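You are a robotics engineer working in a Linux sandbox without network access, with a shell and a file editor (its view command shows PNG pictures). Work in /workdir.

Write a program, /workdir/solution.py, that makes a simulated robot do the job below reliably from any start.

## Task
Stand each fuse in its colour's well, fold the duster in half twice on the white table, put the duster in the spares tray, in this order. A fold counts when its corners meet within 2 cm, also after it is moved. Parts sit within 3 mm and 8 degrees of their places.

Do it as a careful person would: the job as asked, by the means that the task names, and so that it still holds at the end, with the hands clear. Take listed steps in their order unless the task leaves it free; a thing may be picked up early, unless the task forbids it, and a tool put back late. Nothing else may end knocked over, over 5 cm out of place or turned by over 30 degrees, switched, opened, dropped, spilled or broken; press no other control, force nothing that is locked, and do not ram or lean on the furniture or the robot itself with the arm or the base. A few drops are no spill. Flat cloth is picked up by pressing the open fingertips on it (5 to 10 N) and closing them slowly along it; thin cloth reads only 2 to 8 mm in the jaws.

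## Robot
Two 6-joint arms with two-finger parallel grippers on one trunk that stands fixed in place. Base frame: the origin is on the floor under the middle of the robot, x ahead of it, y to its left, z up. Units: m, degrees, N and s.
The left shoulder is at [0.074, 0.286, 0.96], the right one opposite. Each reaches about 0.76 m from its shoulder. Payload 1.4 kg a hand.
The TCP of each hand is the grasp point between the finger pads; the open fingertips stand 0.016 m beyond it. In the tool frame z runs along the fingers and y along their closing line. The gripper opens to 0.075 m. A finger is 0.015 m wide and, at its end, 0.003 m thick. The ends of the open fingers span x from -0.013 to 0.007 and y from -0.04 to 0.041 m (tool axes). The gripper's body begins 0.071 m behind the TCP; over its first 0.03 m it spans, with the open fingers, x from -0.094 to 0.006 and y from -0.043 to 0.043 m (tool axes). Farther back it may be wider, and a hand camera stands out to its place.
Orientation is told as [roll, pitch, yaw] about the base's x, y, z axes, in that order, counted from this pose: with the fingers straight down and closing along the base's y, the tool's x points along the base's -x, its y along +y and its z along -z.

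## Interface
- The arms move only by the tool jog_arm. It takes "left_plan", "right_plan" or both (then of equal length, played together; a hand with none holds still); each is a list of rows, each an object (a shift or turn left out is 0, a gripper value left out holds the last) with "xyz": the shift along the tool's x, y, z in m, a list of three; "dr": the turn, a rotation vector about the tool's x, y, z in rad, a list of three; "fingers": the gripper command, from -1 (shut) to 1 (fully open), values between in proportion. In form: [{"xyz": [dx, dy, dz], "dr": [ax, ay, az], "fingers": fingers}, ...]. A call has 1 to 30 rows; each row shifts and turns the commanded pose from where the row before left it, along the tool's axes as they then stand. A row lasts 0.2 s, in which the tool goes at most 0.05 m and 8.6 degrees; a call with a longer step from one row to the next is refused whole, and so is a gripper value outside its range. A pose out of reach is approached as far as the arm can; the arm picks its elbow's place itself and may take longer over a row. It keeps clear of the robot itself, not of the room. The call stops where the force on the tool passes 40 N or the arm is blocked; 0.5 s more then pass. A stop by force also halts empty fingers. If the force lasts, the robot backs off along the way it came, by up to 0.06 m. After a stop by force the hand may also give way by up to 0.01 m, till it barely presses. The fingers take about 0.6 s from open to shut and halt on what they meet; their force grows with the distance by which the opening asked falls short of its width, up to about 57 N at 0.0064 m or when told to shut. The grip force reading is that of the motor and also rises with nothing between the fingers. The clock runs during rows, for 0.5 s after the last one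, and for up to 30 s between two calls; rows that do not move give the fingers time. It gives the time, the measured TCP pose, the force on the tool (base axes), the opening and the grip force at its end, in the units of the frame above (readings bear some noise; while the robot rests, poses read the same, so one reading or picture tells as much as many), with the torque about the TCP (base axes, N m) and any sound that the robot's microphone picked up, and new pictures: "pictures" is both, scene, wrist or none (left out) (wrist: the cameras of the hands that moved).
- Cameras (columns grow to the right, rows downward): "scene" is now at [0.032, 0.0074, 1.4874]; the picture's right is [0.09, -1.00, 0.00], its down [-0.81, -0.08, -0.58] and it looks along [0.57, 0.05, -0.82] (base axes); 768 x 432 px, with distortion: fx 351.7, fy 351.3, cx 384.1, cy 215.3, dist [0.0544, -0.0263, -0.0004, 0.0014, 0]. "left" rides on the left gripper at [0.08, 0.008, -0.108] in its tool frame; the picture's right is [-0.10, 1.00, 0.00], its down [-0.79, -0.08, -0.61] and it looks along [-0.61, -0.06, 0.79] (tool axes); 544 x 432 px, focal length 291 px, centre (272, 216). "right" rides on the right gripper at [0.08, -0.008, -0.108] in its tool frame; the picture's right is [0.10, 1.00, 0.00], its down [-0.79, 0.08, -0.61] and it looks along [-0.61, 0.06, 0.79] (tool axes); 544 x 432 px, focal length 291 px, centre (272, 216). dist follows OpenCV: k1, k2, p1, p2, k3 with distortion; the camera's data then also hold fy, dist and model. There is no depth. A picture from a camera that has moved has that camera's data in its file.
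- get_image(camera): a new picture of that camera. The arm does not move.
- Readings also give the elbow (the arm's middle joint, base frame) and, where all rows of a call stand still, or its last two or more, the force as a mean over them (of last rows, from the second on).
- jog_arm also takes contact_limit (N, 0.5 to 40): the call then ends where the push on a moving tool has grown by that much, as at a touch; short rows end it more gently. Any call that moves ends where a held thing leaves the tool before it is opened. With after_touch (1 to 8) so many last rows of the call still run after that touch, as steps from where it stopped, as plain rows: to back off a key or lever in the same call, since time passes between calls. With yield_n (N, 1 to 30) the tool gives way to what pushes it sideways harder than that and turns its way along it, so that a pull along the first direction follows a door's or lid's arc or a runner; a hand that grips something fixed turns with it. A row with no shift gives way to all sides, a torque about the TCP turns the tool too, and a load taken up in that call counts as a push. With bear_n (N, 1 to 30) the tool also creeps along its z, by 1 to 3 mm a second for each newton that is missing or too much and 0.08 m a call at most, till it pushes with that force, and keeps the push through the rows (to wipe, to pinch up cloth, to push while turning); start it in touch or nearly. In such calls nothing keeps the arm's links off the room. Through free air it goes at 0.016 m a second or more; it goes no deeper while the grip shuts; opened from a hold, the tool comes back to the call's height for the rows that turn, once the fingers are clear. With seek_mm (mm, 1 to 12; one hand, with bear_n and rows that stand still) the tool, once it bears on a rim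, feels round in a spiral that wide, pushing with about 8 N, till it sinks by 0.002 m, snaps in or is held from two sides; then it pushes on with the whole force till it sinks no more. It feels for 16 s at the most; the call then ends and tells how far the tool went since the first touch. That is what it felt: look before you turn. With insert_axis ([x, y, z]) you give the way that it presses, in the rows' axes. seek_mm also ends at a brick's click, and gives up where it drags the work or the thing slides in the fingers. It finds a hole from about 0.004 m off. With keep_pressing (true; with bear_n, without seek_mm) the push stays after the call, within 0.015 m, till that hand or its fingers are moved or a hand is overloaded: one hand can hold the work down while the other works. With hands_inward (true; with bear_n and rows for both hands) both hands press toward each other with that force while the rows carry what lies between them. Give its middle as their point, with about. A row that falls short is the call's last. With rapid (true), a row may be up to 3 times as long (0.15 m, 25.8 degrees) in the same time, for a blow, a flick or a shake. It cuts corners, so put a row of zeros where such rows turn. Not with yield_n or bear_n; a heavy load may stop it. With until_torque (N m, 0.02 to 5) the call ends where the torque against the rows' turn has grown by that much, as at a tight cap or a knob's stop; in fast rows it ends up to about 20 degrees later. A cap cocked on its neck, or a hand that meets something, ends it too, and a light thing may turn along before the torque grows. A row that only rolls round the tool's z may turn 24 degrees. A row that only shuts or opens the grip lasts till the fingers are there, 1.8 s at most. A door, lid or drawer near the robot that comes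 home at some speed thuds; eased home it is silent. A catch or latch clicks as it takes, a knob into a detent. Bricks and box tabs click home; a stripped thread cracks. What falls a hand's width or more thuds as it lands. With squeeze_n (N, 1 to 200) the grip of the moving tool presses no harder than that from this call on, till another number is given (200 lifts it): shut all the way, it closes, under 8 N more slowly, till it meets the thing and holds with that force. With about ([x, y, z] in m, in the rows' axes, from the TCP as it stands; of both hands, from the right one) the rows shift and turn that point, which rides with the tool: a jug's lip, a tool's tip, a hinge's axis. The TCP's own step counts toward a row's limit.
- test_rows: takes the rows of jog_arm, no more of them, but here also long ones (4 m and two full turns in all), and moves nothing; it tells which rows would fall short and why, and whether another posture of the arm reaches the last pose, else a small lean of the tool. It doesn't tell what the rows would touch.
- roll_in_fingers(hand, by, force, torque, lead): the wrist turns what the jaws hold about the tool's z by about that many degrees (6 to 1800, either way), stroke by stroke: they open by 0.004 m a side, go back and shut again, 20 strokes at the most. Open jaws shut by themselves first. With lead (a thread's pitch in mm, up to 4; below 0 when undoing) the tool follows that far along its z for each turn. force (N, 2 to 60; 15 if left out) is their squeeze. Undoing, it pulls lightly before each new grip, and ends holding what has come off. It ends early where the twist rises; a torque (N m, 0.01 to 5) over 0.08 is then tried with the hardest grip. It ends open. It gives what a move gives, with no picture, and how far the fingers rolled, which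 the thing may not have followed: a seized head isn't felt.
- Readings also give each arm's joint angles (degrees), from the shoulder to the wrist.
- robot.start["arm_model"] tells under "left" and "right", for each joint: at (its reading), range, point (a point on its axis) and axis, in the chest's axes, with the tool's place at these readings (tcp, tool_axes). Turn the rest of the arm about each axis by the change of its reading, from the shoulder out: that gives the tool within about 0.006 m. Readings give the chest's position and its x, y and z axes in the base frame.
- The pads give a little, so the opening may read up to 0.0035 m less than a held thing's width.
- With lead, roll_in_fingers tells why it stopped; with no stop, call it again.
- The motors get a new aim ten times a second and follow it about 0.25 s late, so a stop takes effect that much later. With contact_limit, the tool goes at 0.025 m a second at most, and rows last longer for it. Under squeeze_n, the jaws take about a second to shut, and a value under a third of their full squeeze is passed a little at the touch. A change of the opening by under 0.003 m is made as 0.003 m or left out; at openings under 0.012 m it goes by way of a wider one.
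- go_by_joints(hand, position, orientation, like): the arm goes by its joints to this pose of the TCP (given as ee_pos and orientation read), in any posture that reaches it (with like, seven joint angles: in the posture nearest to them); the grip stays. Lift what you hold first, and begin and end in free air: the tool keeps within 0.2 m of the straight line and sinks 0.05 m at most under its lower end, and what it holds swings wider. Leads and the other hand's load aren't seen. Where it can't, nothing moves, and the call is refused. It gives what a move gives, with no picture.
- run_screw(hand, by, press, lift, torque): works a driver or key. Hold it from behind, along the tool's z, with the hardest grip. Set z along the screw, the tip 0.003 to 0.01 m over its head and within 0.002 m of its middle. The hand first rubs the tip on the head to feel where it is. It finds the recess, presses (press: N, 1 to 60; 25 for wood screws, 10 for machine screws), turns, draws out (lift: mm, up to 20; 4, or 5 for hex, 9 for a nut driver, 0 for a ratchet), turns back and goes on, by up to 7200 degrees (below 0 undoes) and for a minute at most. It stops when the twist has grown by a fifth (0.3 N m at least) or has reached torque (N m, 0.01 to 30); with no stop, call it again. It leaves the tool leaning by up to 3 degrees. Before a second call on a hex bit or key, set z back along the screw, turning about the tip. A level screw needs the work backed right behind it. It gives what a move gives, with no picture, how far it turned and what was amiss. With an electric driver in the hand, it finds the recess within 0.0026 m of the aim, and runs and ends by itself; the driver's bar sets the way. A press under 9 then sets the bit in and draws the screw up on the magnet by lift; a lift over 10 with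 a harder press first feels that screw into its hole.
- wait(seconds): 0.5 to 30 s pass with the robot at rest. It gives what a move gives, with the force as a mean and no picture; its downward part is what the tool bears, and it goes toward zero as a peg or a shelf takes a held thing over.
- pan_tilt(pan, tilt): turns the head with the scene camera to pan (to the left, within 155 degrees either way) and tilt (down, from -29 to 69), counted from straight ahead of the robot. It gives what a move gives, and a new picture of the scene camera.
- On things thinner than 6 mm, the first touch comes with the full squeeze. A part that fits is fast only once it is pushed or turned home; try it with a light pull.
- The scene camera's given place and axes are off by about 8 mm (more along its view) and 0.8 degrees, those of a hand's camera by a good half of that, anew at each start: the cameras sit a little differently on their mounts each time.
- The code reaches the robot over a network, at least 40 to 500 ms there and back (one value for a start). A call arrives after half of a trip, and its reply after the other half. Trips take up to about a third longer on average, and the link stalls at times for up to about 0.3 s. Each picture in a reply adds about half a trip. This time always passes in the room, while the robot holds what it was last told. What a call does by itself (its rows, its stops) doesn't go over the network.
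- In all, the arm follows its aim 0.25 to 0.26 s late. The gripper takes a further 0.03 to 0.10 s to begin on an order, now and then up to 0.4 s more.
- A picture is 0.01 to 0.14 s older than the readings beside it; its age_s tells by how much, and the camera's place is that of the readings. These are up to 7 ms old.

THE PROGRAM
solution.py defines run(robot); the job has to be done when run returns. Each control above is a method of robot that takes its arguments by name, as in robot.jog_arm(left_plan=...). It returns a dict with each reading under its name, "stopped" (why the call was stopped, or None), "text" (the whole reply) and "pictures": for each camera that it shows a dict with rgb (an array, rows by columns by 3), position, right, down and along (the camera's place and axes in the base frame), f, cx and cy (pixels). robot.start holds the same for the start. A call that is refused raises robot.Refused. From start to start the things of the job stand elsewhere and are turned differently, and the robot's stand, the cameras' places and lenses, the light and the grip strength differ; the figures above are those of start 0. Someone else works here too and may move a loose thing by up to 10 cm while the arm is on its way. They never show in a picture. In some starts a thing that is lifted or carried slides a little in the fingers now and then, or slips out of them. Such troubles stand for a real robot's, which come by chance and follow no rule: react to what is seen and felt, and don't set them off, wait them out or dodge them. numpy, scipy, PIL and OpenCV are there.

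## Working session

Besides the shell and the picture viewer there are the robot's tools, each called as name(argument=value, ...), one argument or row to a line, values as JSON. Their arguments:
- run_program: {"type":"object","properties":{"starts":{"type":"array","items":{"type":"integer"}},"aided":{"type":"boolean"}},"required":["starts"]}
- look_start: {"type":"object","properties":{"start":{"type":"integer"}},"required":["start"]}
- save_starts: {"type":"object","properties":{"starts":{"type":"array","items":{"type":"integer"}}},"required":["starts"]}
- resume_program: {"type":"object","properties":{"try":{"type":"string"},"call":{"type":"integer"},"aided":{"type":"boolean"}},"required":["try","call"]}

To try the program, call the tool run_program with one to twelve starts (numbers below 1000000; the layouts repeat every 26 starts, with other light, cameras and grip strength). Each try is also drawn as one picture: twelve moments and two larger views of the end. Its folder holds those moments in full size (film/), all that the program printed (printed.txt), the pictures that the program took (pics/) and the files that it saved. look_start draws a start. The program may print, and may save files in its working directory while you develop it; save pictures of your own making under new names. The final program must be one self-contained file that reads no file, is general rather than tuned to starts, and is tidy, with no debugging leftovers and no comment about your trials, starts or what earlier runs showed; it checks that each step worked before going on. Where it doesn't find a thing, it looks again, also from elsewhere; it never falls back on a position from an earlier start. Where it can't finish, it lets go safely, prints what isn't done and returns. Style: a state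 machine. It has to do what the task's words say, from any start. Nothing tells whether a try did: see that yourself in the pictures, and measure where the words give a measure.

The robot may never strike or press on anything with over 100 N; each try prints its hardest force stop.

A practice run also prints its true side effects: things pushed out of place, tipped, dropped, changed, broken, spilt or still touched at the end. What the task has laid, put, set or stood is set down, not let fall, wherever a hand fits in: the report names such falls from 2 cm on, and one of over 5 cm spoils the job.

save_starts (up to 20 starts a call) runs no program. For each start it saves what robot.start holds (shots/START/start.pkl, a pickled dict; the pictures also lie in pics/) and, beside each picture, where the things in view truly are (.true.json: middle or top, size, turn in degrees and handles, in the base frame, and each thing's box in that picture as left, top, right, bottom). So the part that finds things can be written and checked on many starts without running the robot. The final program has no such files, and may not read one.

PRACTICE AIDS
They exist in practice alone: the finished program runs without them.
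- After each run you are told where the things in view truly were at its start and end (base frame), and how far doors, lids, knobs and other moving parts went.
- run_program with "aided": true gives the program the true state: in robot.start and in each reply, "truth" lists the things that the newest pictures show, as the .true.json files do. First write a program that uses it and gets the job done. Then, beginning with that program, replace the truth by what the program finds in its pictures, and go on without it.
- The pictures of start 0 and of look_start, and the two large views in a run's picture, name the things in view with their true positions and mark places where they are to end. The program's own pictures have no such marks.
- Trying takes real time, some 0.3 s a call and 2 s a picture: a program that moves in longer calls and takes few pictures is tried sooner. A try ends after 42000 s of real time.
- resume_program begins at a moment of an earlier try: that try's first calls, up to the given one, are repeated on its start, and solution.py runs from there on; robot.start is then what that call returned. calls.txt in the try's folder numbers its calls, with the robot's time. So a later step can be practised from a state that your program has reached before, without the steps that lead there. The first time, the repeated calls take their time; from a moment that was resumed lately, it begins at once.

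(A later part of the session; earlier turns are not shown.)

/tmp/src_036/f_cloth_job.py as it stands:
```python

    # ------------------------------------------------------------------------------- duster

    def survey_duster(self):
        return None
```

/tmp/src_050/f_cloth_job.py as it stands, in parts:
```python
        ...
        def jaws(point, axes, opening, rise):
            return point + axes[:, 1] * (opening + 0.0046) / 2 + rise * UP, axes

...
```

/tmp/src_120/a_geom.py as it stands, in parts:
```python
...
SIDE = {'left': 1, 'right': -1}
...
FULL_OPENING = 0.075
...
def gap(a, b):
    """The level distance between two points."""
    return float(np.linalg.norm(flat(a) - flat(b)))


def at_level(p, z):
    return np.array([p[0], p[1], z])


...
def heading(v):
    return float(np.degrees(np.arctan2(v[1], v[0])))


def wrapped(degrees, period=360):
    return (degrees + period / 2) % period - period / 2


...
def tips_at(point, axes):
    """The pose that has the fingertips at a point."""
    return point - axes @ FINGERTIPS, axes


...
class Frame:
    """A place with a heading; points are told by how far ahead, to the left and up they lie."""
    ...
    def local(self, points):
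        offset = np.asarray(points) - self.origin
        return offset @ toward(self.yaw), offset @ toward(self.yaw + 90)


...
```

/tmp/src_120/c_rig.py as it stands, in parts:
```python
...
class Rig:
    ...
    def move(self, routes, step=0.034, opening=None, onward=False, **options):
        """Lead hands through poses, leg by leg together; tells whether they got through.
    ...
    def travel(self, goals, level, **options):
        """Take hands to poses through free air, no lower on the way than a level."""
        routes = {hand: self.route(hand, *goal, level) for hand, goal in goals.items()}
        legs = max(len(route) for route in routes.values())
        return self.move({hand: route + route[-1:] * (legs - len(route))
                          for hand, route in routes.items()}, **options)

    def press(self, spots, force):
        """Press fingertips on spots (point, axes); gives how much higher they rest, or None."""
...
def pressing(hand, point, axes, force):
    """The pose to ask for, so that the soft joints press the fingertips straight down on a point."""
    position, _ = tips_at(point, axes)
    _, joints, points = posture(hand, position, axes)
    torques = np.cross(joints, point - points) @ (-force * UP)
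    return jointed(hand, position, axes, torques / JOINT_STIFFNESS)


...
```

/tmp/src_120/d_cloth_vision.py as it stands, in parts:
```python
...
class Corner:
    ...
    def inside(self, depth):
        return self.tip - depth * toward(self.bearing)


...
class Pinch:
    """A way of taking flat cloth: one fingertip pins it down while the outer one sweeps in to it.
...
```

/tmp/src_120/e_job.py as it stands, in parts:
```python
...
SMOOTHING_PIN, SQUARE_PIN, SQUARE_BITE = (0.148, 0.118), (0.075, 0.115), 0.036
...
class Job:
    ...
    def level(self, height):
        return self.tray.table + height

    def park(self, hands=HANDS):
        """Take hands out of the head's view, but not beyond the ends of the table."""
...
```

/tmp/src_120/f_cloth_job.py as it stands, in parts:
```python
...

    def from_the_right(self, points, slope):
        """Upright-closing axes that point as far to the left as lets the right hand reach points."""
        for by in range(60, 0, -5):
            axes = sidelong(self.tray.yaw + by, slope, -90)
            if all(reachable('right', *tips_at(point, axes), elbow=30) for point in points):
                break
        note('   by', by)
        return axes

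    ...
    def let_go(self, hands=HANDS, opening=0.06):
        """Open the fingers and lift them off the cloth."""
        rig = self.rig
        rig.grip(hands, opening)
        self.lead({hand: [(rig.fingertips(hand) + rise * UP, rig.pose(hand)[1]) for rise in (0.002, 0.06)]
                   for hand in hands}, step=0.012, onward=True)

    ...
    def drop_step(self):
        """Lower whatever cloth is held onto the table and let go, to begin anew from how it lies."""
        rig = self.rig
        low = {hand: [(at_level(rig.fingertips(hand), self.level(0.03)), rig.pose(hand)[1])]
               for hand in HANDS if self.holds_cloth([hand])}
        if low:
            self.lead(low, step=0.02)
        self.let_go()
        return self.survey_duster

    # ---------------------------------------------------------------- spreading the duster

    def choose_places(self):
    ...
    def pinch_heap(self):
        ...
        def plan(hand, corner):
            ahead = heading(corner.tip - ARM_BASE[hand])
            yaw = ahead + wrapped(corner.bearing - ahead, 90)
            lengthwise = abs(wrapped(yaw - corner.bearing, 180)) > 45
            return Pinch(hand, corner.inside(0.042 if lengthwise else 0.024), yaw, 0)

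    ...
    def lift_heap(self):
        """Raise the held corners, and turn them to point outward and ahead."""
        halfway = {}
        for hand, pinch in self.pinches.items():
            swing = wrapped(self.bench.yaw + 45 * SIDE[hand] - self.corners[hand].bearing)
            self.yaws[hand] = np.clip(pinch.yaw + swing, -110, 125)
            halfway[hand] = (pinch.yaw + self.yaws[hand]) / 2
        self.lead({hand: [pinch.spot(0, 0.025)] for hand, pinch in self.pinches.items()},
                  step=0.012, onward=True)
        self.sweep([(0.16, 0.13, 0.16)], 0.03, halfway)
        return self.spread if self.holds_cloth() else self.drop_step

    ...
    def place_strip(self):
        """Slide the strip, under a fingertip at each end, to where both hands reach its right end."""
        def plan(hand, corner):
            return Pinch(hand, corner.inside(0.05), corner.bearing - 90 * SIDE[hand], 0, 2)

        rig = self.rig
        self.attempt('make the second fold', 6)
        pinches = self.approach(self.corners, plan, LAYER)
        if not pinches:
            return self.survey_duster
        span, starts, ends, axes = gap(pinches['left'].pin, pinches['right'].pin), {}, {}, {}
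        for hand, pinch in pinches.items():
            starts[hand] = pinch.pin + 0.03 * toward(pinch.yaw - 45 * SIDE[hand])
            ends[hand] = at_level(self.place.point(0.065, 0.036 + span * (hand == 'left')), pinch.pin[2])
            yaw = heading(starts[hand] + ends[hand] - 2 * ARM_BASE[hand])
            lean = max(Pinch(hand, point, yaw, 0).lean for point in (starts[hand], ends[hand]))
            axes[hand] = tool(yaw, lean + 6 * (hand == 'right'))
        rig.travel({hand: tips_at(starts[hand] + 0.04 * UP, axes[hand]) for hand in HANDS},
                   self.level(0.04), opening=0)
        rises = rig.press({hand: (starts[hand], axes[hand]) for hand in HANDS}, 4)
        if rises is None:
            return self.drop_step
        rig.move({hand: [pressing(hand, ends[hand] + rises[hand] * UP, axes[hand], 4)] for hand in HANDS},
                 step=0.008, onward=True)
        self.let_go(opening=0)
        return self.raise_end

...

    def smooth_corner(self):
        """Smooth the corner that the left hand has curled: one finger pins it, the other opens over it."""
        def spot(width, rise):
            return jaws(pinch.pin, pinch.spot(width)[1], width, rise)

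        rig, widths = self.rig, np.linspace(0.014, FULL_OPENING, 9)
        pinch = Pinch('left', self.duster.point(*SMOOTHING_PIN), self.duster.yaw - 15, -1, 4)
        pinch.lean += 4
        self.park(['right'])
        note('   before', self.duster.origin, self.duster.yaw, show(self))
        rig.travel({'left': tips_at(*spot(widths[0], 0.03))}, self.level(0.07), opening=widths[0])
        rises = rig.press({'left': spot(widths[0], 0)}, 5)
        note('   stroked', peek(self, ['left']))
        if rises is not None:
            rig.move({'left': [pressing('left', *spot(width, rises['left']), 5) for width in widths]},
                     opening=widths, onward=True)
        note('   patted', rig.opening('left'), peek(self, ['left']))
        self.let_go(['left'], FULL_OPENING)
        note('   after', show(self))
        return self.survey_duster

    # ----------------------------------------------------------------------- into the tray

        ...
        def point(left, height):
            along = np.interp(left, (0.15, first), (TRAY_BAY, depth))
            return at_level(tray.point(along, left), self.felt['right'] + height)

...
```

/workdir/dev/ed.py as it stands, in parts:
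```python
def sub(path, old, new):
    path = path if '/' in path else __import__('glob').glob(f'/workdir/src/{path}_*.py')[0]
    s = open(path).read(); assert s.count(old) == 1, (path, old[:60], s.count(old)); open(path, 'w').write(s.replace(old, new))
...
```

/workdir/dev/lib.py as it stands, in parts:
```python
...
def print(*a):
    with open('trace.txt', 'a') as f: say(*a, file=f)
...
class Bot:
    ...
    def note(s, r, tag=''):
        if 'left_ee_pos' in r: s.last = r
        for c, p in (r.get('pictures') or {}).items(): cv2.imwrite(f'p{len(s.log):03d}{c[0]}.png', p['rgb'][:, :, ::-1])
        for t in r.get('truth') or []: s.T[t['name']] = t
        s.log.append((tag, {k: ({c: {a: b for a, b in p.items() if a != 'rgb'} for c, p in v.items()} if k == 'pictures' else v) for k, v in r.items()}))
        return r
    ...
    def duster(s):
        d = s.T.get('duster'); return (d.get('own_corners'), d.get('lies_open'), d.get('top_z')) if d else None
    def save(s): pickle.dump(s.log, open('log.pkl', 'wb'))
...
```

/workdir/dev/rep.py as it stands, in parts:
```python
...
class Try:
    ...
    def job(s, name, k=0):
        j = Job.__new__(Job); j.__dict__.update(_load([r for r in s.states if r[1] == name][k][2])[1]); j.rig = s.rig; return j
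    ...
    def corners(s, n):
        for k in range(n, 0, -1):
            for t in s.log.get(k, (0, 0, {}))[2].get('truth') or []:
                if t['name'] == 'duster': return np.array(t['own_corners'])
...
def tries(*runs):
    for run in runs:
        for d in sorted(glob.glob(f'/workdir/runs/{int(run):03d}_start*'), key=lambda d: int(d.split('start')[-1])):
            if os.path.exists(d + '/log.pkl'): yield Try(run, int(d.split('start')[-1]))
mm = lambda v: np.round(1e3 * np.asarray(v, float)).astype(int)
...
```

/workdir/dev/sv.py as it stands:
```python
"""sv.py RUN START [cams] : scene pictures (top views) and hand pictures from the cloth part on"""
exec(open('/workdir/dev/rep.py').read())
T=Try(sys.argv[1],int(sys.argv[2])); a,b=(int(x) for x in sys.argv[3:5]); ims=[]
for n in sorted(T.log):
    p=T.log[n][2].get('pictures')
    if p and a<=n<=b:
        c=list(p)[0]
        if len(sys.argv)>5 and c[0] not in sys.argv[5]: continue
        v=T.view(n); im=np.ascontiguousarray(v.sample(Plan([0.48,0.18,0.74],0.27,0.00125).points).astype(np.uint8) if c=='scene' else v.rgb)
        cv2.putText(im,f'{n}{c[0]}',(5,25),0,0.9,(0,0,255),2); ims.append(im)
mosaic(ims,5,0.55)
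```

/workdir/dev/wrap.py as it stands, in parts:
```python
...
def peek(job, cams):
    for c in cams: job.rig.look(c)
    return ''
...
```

View /tmp/a.png

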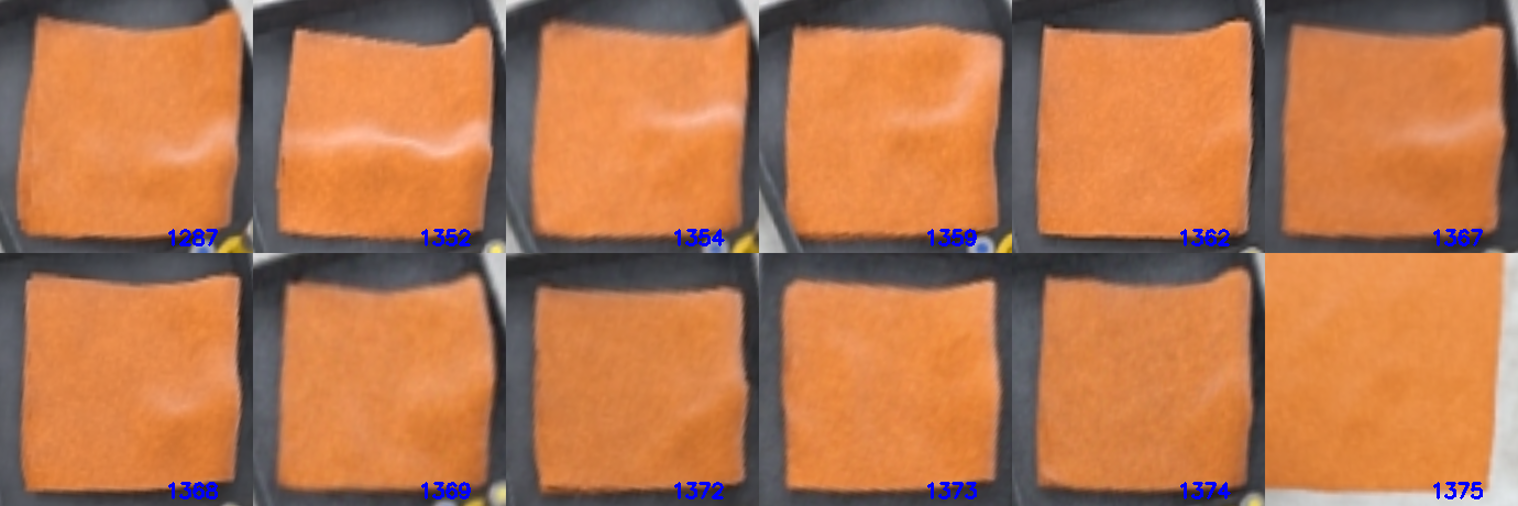

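View /tmp/b.png

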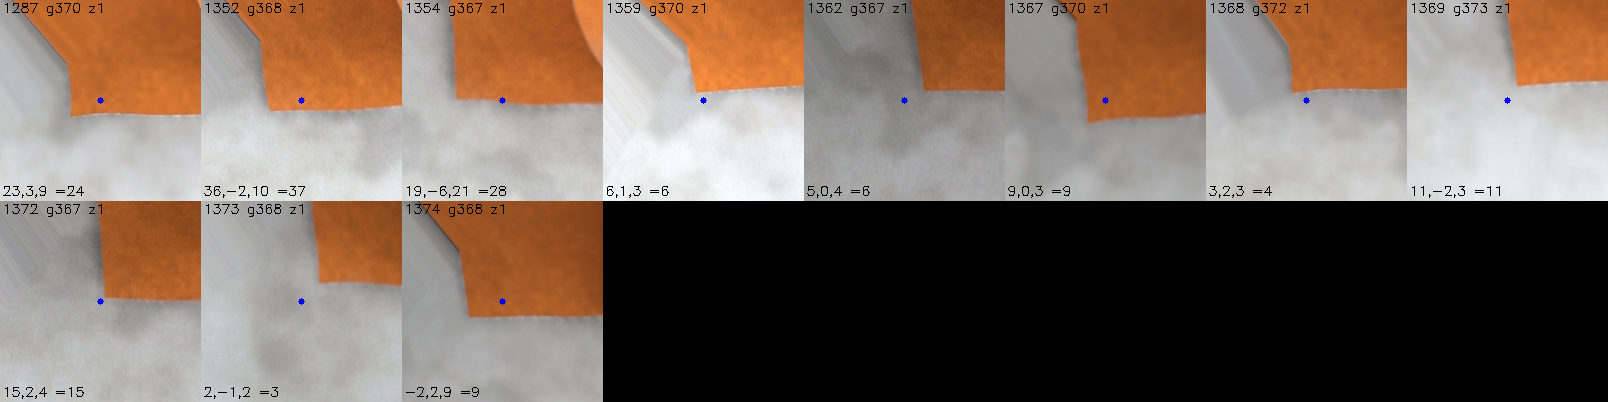

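```bash
cd /workdir && sed -n '/choose_places/,/raise_end/p' runs/120_start1352/trace.txt | cut -c1-150 | grep -v "pic \|arrive\|pressed\|TRUTH\|aimed" | head -70; echo; sed -n '/choose_places/,$p' runs/120_start1375/trace.txt | cut -c1-150 | grep -v "arrive\|aimed" | head -70; python dev/sv.py 120 1375 160 230
```

```text
#140 t=260 choose_places
bench [0.3 0.18 0.7357] 4 [0.385 0.08 0.7357]
#140 t=260 survey_duster
survey [0.4615 0.1516 0.7357] 13.21 size 0.1959 0.1726 1.108
#141 t=260 pinch_heap
  corner left ([581.5 381.7 735.7], [-9 -0 0], 0, 0.771)
  corner right ([485.4 148.3 735.7], [-1 -4 0], 12, 0.7353)
   closed {left: (2.5, 8, [-4 -0 0]), right: (2.1, 36, [-6 3 -1])}
#150 t=281 lift_heap
#152 t=286 spread
   near edge 0.3615 0.008241
#157 t=300 survey_duster
survey [0.2944 0.0612 0.7357] -2.366 size 0.3698 0.3678 1.001
#161 t=311 pinch_edge
  corner left ([300 425.6 731.5], [-11 -5 0], -3, 0.9543)
  corner right ([297.4 55.7 733.5], [-10 -10 0], 0, 0.8628)
   closed {left: (1.9, 0, [-9 7 0]), right: (1.7, 0, [-5 -4 -0])}
#170 t=330 lift_edge
#172 t=333 lay_half
taut 338 (1.7, 1.7)
#176 t=344 fold_back
laid [0.3933 0.2112 0.7357] 0 0.3585 0.0045
  corner left ([396 396.1 736.9], [-9 0 0], 0, 0.6061)
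  corner right ([373.9 27.2 738.1], [-8 1 0], 0, 0.8411)
#184 t=356 check_crease
   crease left 0.175
   crease scene 0.1725
#186 t=356 lay_half
taut 341 (1.7, 1.7)
#190 t=369 fold_back
laid [0.3873 0.2225 0.7357] -2.839 0.3634 0.0052
  corner left ([396.3 406.6 736.9], [-11 0 0], 0, 0.5647)
  corner right ([357.8 37 738.1], [-9 -2 0], 0, 0.8173)
#198 t=381 check_crease
   crease left 0.09942
   crease scene 0.1825
#202 t=385 survey_duster
survey [0.3553 0.0401 0.7357] -8.093 size 0.1846 0.3769 1.008
#205 t=392 place_strip
  corner left ([392.5 400.9 738.9], [-15 -2 0], 3, 0.8381)
  corner right ([348.6 38.4 740.1], [-6 -3 0], 0, 0.9369)
#217 t=418 raise_end

#158 t=290 choose_places
bench [0.35 0.18 0.7265] 6 [0.395 0.11 0.7265]
#158 t=290 survey_duster
  #159 pic scene
TRUTH [[508 330 1] [493 201 28] [555 144 1] [674 368 1]] top 78 | 0-3 [-169 -20 0] 1-2 [-56 63 27] 2-3 [-142 -210 0] spread 254
survey [0.5334 0.1349 0.7265] 9.181 size 0.1999 0.1792 1.083
#159 t=290 pinch_heap
  #161 pic left
  corner left ([675.6 351.6 726.5], [-7 -11 0], 0, 0.772)
  #162 pic right
  corner right ([554.5 129.9 726.5], [-3 -7 0], 6, 0.747)
TRUTH [[508 330 1] [493 201 28] [555 144 1] [684 371 1]] top 78 | 0-3 [-179 -22 0] 1-2 [-56 63 27] 2-3 [-152 -212 0] spread 261
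TRUTH [[508 330 1] [493 201 28] [555 144 1] [685 370 1]] top 78 | 0-3 [-180 -21 0] 1-2 [-56 63 27] 2-3 [-153 -211 0] spread 261
TRUTH [[508 330 1] [493 201 28] [555 144 1] [684 371 1]] top 78 | 0-3 [-179 -22 0] 1-2 [-56 63 27] 2-3 [-152 -212 0] spread 261
TRUTH [[508 330 1] [492 202 27] [554 145 1] [693 371 1]] top 75 | 0-3 [-188 -21 0] 1-2 [-56 63 26] 2-3 [-162 -210 0] spread 265
   pressed {left: ([3.4 0.3 3], 10.8), right: ([-6.3 -2.2 -4.5], 12.4)}
   pressed {left: ([3.2 -0.1 3.5], 8.4), right: ([-5 -2 -4.6], 14.7)}
TRUTH [[509 330 1] [492 203 27] [554 154 4] [684 355 3]] top 69 | 0-3 [-177 -7 -2] 1-2 [-57 55 23] 2-3 [-150 -186 1] spread 246
   closed {left: (2, 28, [6 1 0]), right: (2, 46, [-8 9 -1])}
#168 t=321 lift_heap
TRUTH [[512 332 1] [492 202 27] [554 148 14] [674 355 1]] top 70 | 0-3 [-164 -6 0] 1-2 [-56 60 13] 2-3 [-141 -193 13] spread 240
TRUTH [[514 322 1] [475 198 5] [524 67 175] [478 355 124]] top 195 | 0-3 [32 -37 -123] 1-2 [-35 135 -170] 2-3 [16 -291 51] spread 309
#170 t=326 spread
TRUTH [[192 414 122] [237 69 62] [306 17 402] [273 349 344]] top 405 | 0-3 [-74 73 -222] 1-2 [-63 59 -340] 2-3 [-2 -334 58] spread 499
TRUTH [[449 424 2] [371 84 2] [687 70 54] [654 412 1]] top 58 | 0-3 [-203 33 1] 1-2 [-313 47 -52] 2-3 [-3 -344 53] spread 433
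  #173 pic scene
   near edge 0.2936 0.08152
#173 t=336 spread
TRUTH [[206 422 112] [234 78 49] [304 21 389] [277 354 336]] top 397 | 0-3 [-64 75 -224] 1-2 [-64 64 -340] 2-3 [-8 -334 53] spread 497
TRUTH [[435 392 1] [376 82 2] [687 63 58] [651 409 1]] top 62 | 0-3 [-217 6 0] 1-2 [-307 51 -56] 2-3 [0 -348 57] spread 427
  #176 pic scene
   near edge 0.3202 0.08101
#176 t=347 spread
TRUTH [[209 414 108] [245 70 49] [305 18 392] [277 353 333]] top 396 | 0-3 [-61 68 -225] 1-2 [-54 58 -343] 2-3 [-7 -336 59] spread 497
TRUTH [[433 402 1] [373 86 2] [687 65 52] [656 412 1]] top 61 | 0-3 [-223 13 0] 1-2 [-310 54 -50] 2-3 [-5 -348 51] spread 432
  #179 pic scene
TRUTH [[433 402 1] [373 86 2] [688 66 53] [656 412 1]] top 61 | 0-3 [-223 13 0] 1-2 [-311 53 -51] 2-3 [-4 -347 52] spread 432
TRUTH [[435 406 1] [374 86 2] [744 92 10] [686 416 1]] top 38 | 0-3 [-251 16 0] 1-2 [-369 33 -8] 2-3 [24 -328 9] spread 454
#181 t=361 survey_duster
  #184 pic scene
survey [0.3733 0.0727 0.7265] 1.414 size 0.3328 0.3768 0.995
#184 t=370 pinch_heap
  #186 pic left
  corner left ([367.4 76 729.9], [-4 -8 0], 0, 0.8769)
  #187 pic right
  corner right ([754.8 91.5 721.9], [-4 9 0], 3, 0.3421)
  #188 ! right hand out of reach, approached as far as the arm can: row 1 (row 1: the arm is stretched; short by 0.007 m and 1.0 degrees)
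  #189 ! right hand out of reach, approached as far as the arm can: row 1 (row 1: the arm is stretched; short by 0.01 m and 2.0 degrees)
  #193 pic left
  corner left ([368.4 77.4 729.9], [-3 -7 0], 0, 0.8905)
  #194 pic right
  corner right ([748 79.1 721.9], [-11 -3 0], -12, 0.5126)
  #195 ! right hand out of reach, approached as far as the arm can: row 1 (row 1: the arm is stretched; short by 0.004 m and 1.0 degrees)
  #196 ! right hand out of reach, approached as far as the arm can: row 1 (row 1: the arm is stretched; short by 0.01 m and 2.0 degrees)
#198 t=387 drop_step
#200 t=390 survey_duster
  #203 pic scene
survey [0.3732 0.0727 0.7265] 1.397 size 0.3327 0.3763 0.9961
#203 t=399 pinch_heap
  #205 pic left
  corner left ([367.7 76 729.9], [-4 -8 0], 0, 0.8896)
  #206 pic right
  corner right ([760 95.5 721.9], [1 13 0], 3, 0.2884)
  #207 ! right hand out of reach, approached as far as the arm can: row 1 (row 1: the arm is stretched; short by 0.007 m and 2.0 degrees)
  #208 ! right hand out of reach, approached as far as the arm can: row 1 (row 1: the arm is stretched; short by 0.01 m and 2.0 degrees)
  #212 pic left
  corner left ([368.5 77.5 729.9], [-3 -7 0], 0, 0.8748)
  #213 pic right
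  corner right None
  #215 pic left
```

View /tmp/a.png

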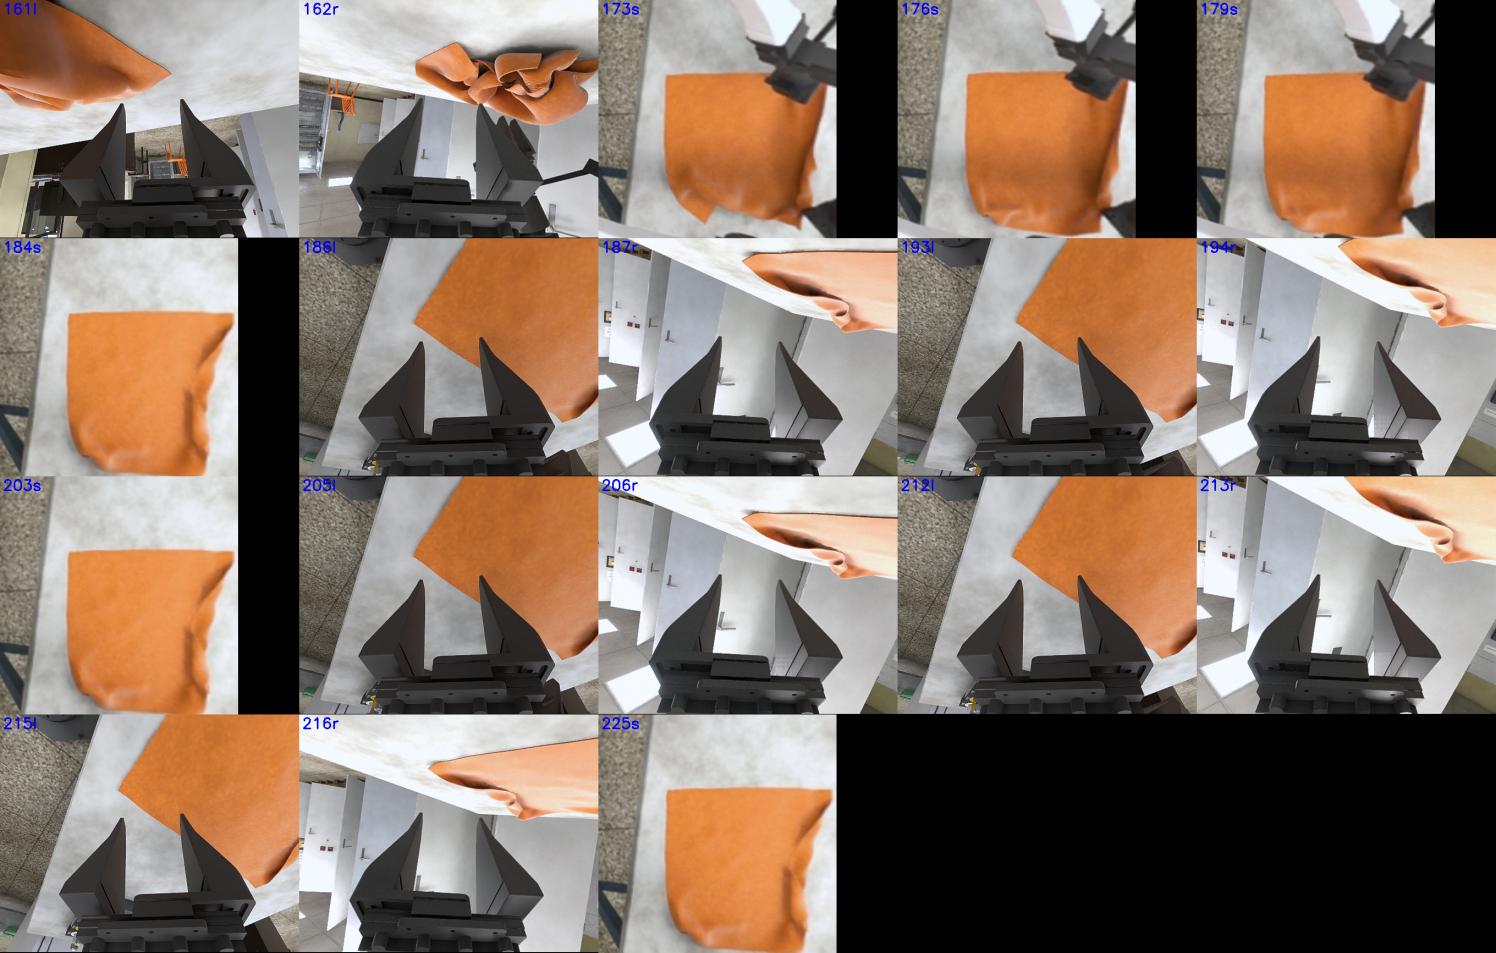

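```bash
cd /workdir && python dev/sv.py 120 1352 175 222 sl; cat > dev/f35.py <<'E'
"""first fold: left corners vs taut span, refolds"""
exec(open('/workdir/dev/rep.py').read())
R=[]
for T in tries(*sys.argv[1:]):
    try:
        if sum(r[1]=='lift_edge' for r in T.states)!=1: continue
        j=T.job('place_strip'); k=[r for r in T.states if r[1]=='place_strip'][0]; E=T.corners(int(k[0])); yaw=heading(E[3]-E[2])-90
        d=[*mm(Frame(E[3],yaw).local(E[0])),mm(E[0][2]-E[3][2])]
        cl=[mm(float(x)) for x in re.findall(r'crease left ([\d.]+)',T.trace)]; cs=[mm(float(x)) for x in re.findall(r'crease scene ([\d.]+)',T.trace)]
        k2=[r for r in T.states if r[1]=='take_corners']
        if k2: Z=T.corners(int(k2[0][0])); e=mm(Frame(Z[3],heading(Z[3]-Z[2])-90).local(Z[0]))
        else: e=[99,99]
        R.append([T.run,T.start,mm(j.span),len(j.refolds),mm(sum(j.refolds)),cl[0],cs[0],cl[-1],cs[-1],round(yaw-j.bench.yaw),mm(gap(E[3],E[2])),*d,*e,*mm(Frame(E[2],yaw).local(E[1]))])
    except Exception as e: pass
R=np.array(R); np.save('/tmp/f35.npy',R); np.set_printoptions(linewidth=200,suppress=True)
print('run start span n add cl0 cs0 cl cs yaw g23 | d03 xyz | after slide xy | d12',len(R)); print(np.percentile(R,[0,10,50,90,100],axis=0).round().astype(int))
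print(R[(R[:,11]>21)|((R[:,14]>10)&(R[:,14]<99))|(R[:,0]>=120)])
E
python dev/f35.py $(seq 77 120)
```

```text
run start span n add cl0 cs0 cl cs yaw g23 | d03 xyz | after slide xy | d12 125Traceback (most recent call last):
  File "/workdir/dev/f35.py", line 16, in <module>
    print('run start span n add cl0 cs0 cl cs yaw g23 | d03 xyz | after slide xy | d12',len(R)); print(np.percentile(R,[0,10,50,90,100],axis=0).round().astype(int))
                                                                                                       ~~~~~~~~~~~~~^^^^^^^^^^^^^^^^^^^^^^^^^^^
    return _quantile_unchecked(
        a, q, axis, out, overwrite_input, method, keepdims, weights)
    return _ureduce(a,
                    func=_quantile_ureduce_func,
    ...<5 lines>...
                    overwrite_input=overwrite_input,
                    method=method)
    r = func(a, **kwargs)
    result = _quantile(arr,
                       quantiles=q,
    ...<2 lines>...
                       out=out,
                       weights=wgt)
    result = _lerp(previous,
                next,
                gamma,
                out=out)
    diff_b_a = subtract(b, a)
numpy._core._exceptions._UFuncNoLoopError: ufunc 'subtract' did not contain a loop with signature matching types (dtype('<U21'), dtype('<U21')) -> None
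```

View /tmp/a.png

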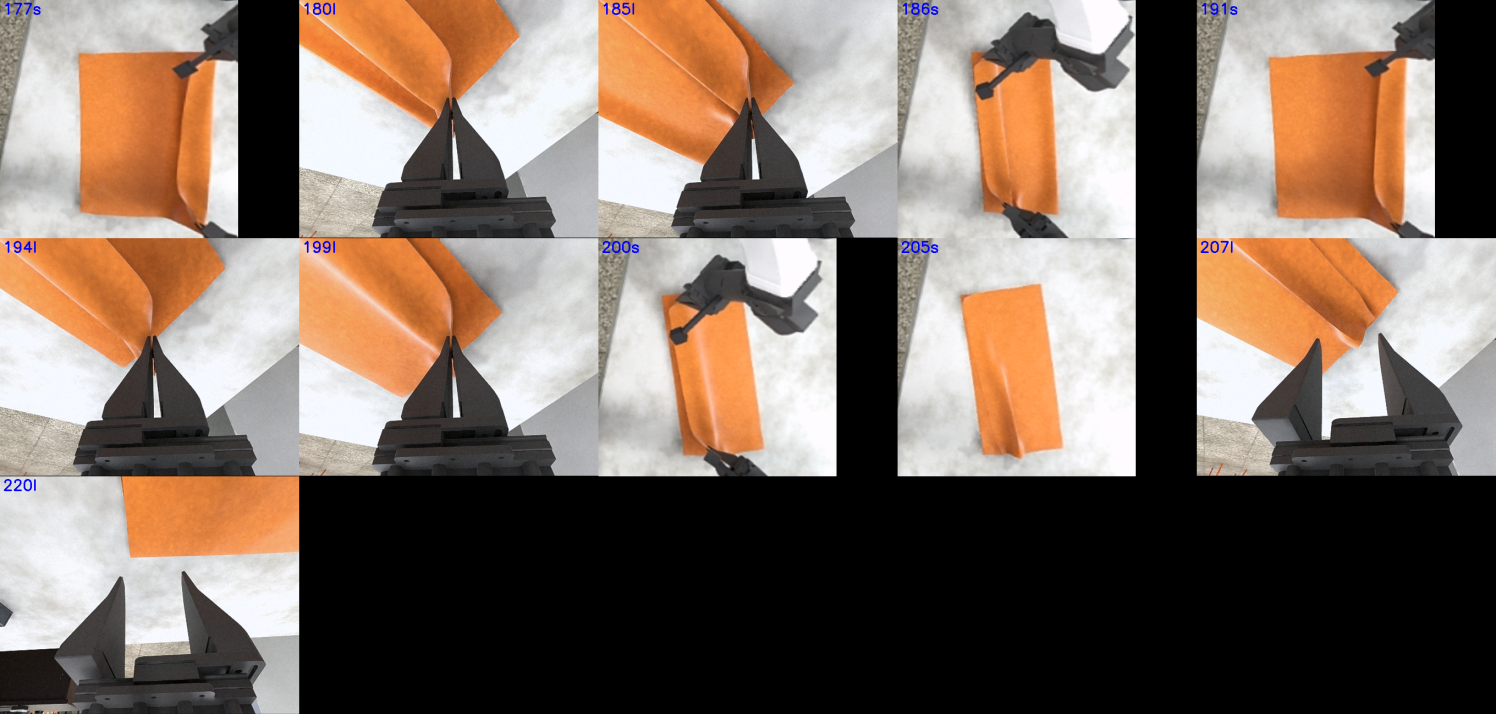

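```bash
cd /workdir && sed -i 's/R.append(\[T.run,/R.append([int(T.run),/' dev/f35.py && python dev/f35.py $(seq 77 120); cat > /tmp/e.py <<'E'
from ed import *
p='/workdir/src/f_cloth_job.py'; s=open(p).read()
a=s.index("    def smooth_corner(self):"); b=s.index("    # ----------------------------------------------------------------------- into the tray")
s=s[:a]+'''    def smooth_corner(self):
        """Smooth the corner that the left hand has curled."""
        self.park(['right'])
        self.smooth(self.duster.point(*SMOOTHING_PIN), self.duster.yaw - 15, 4)
        return self.survey_duster

'''+s[b:]
open(p,'w').write(s)
sub('f',"""    def from_the_right(self, points, slope):
""",'''    def smooth(self, pin, yaw, layers):
        """Pin the cloth down with one fingertip of the left hand, and open the other leftward over it."""
        def spot(width, rise):
            return jaws(pinch.pin, pinch.spot(width)[1], width, rise)

        rig, widths = self.rig, np.linspace(0.014, FULL_OPENING, 9)
        pinch = Pinch('left', at_level(pin, self.felt['left']), yaw, -1, layers)
        pinch.lean += 4
        rig.travel({'left': tips_at(*spot(widths[0], 0.03))}, self.level(0.07), opening=widths[0])
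        rises = rig.press({'left': spot(widths[0], 0)}, 5)
        note('   pinned', pinch.lean, peek(self, ['left']))
        if rises is not None:
            rig.move({'left': [pressing('left', *spot(width, rises['left']), 5) for width in widths]},
                     opening=widths, onward=True)
        self.let_go(['left'], FULL_OPENING)
        note('   stroked', peek(self, ['left']))

    def from_the_right(self, points, slope):
''')
sub('f',"""            return self.survey_duster
        span, starts, ends, axes""","""            return self.survey_duster
        end = Frame(pinches['left'].pin, pinches['left'].yaw - 45)
        self.smooth(end.point(0.07, -0.01), end.yaw + 70, 2)
        span, starts, ends, axes""")
sub('f','''        """Slide the strip, under a fingertip at each end, to where both hands reach its right end."""
''','''        """Smooth the strip's left end toward the corners. Then slide it, under a fingertip at each
        end, to where both hands reach its right end."""
''')
sub('f',"corner.inside(0.042 if lengthwise","corner.inside(HEAP if lengthwise")
sub('f',"swing = wrapped(self.bench.yaw + 45 * SIDE[hand] - self","swing = wrapped(self.bench.yaw + POINT[hand] - self")
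E
PYTHONPATH=dev python /tmp/e.py; sed -n '/def smooth_corner/,+6p' /tmp/src_120/f_cloth_job.py >/dev/null; grep -n "self.folds, self.duster = 2" -B2 src/f_cloth_job.py
echo "TABLE = [dict(HEAP=0.052, POINT=dict(left=10,right=-45), EDGE_INSET={'left': 0.028, 'right': 0.008}), dict(HEAP=0.052, POINT=dict(left=45,right=-45), EDGE_INSET={'left': 0.024, 'right': 0.008})]" > dev/w3.py;  python dev/build.py extra=w1,w3 stop=raise_end; V=0 python dev/mock.py 3 c | tail -3
```

```text
run start span n add cl0 cs0 cl cs yaw g23 | d03 xyz | after slide xy | d12 125
[[  77  937  331    0    0  120  170   99  175  -17  348  -25  -15  -10  -26  -14   -9   -8]
 [  80 1062  335    0    0  173  182  173  183  -12  361   -5   -5    2   -4   -3    1    1]
 [  99 1263  342    0    0  179  186  178  186   -9  368    0    2    7    3    3    4    5]
 [ 119 1345  349    2   12  194  191  183  190   -6  373   19    7   16   99   99    8   10]
 [ 120 1374  362    3   21  198  206  195  195   -2  378   36   30   23   99   99   27   15]]
[[  77  973  333    1    7  172  170  184  186   -9  367   25    2    4   23    1    1   12]
 [  80 1126  345    0    0  178  184  178  184  -10  366   23   -3   20   16    0    1    5]
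 [  81 1144  341    0    0  174  186  174  186  -12  363   11   10   15   12    5    2   10]
 [  82 1225  333    0    0  125  186  125  186  -14  361   15  -15   19   14  -14    3    5]
 [  82 1230  349    0    0  175  185  175  185   -6  362   23    8   10    8    6    2    7]
 [  83 1249  336    0    0  178  189  178  189   -9  369   19    6    2   12    4    1   11]
 [  83 1258  334    0    0  177  186  177  186   -9  369   20   -1   20   11    2    1   11]
 [  99 1263  338    1    6  188  184  178  185  -12  367   22   -3   21   16    0    2   11]
 [ 117 1308  341    0    0  176  186  176  186   -9  374   23  -13   18   99   99    3    5]
 [ 118 1334  334    1    6  188  189  175  186  -11  369   31   -3   10   99   99    3    7]
 [ 120 1287  341    0    0  126  187  126  187   -8  370   23    3    9   21    2    3    9]
 [ 120 1352  341    1    6  175  172   99  182  -11  369   36   -1   10   38   -1    4    6]
 [ 120 1354  342    0    0  175  183  175  183   -8  368   19   -6   21   10   -5    2    8]
 [ 120 1359  337    0    0  124  186  124  186  -11  369    6    1    3    5    0    5    7]
 [ 120 1362  339    0    0  180  183  180  183   -9  368    5    0    4    2   -1    6    4]
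 [ 120 1367  340    0    0  176  186  176  186   -9  370    9    0    3    4   -1    2    5]
 [ 120 1368  339    2   12  193  189  180  188   -6  372    3    2    3    3    2    2    9]
 [ 120 1369  340    0    0  175  183  175  183   -7  374   11   -2    3    6   -4    1    8]
 [ 120 1372  337    0    0  179  185  179  185   -8  367   15    2    4    7    2    1   10]
 [ 120 1373  338    0    0  181  183  181  183   -4  369    2   -1    2    2   -2    5    2]
 [ 120 1374  344    0    0  182  187  182  187   -7  368   -2    2    9   -3    2    5    1]]
463-        self.slip_out('right', yaw + 110, 0.016, np.radians(20) * UP)
464-        corner = Frame(goals['left'], yaw).point(*-np.add(LANDING['left'], (0, DUSTER_SIDE / 2, 0)))
465:        self.folds, self.duster = 2, Frame(corner, yaw)
2136 lines
Not done: stand the fuses in their wells; fold the duster twice; put the duster in the tray
time 3.9861257076263428
```

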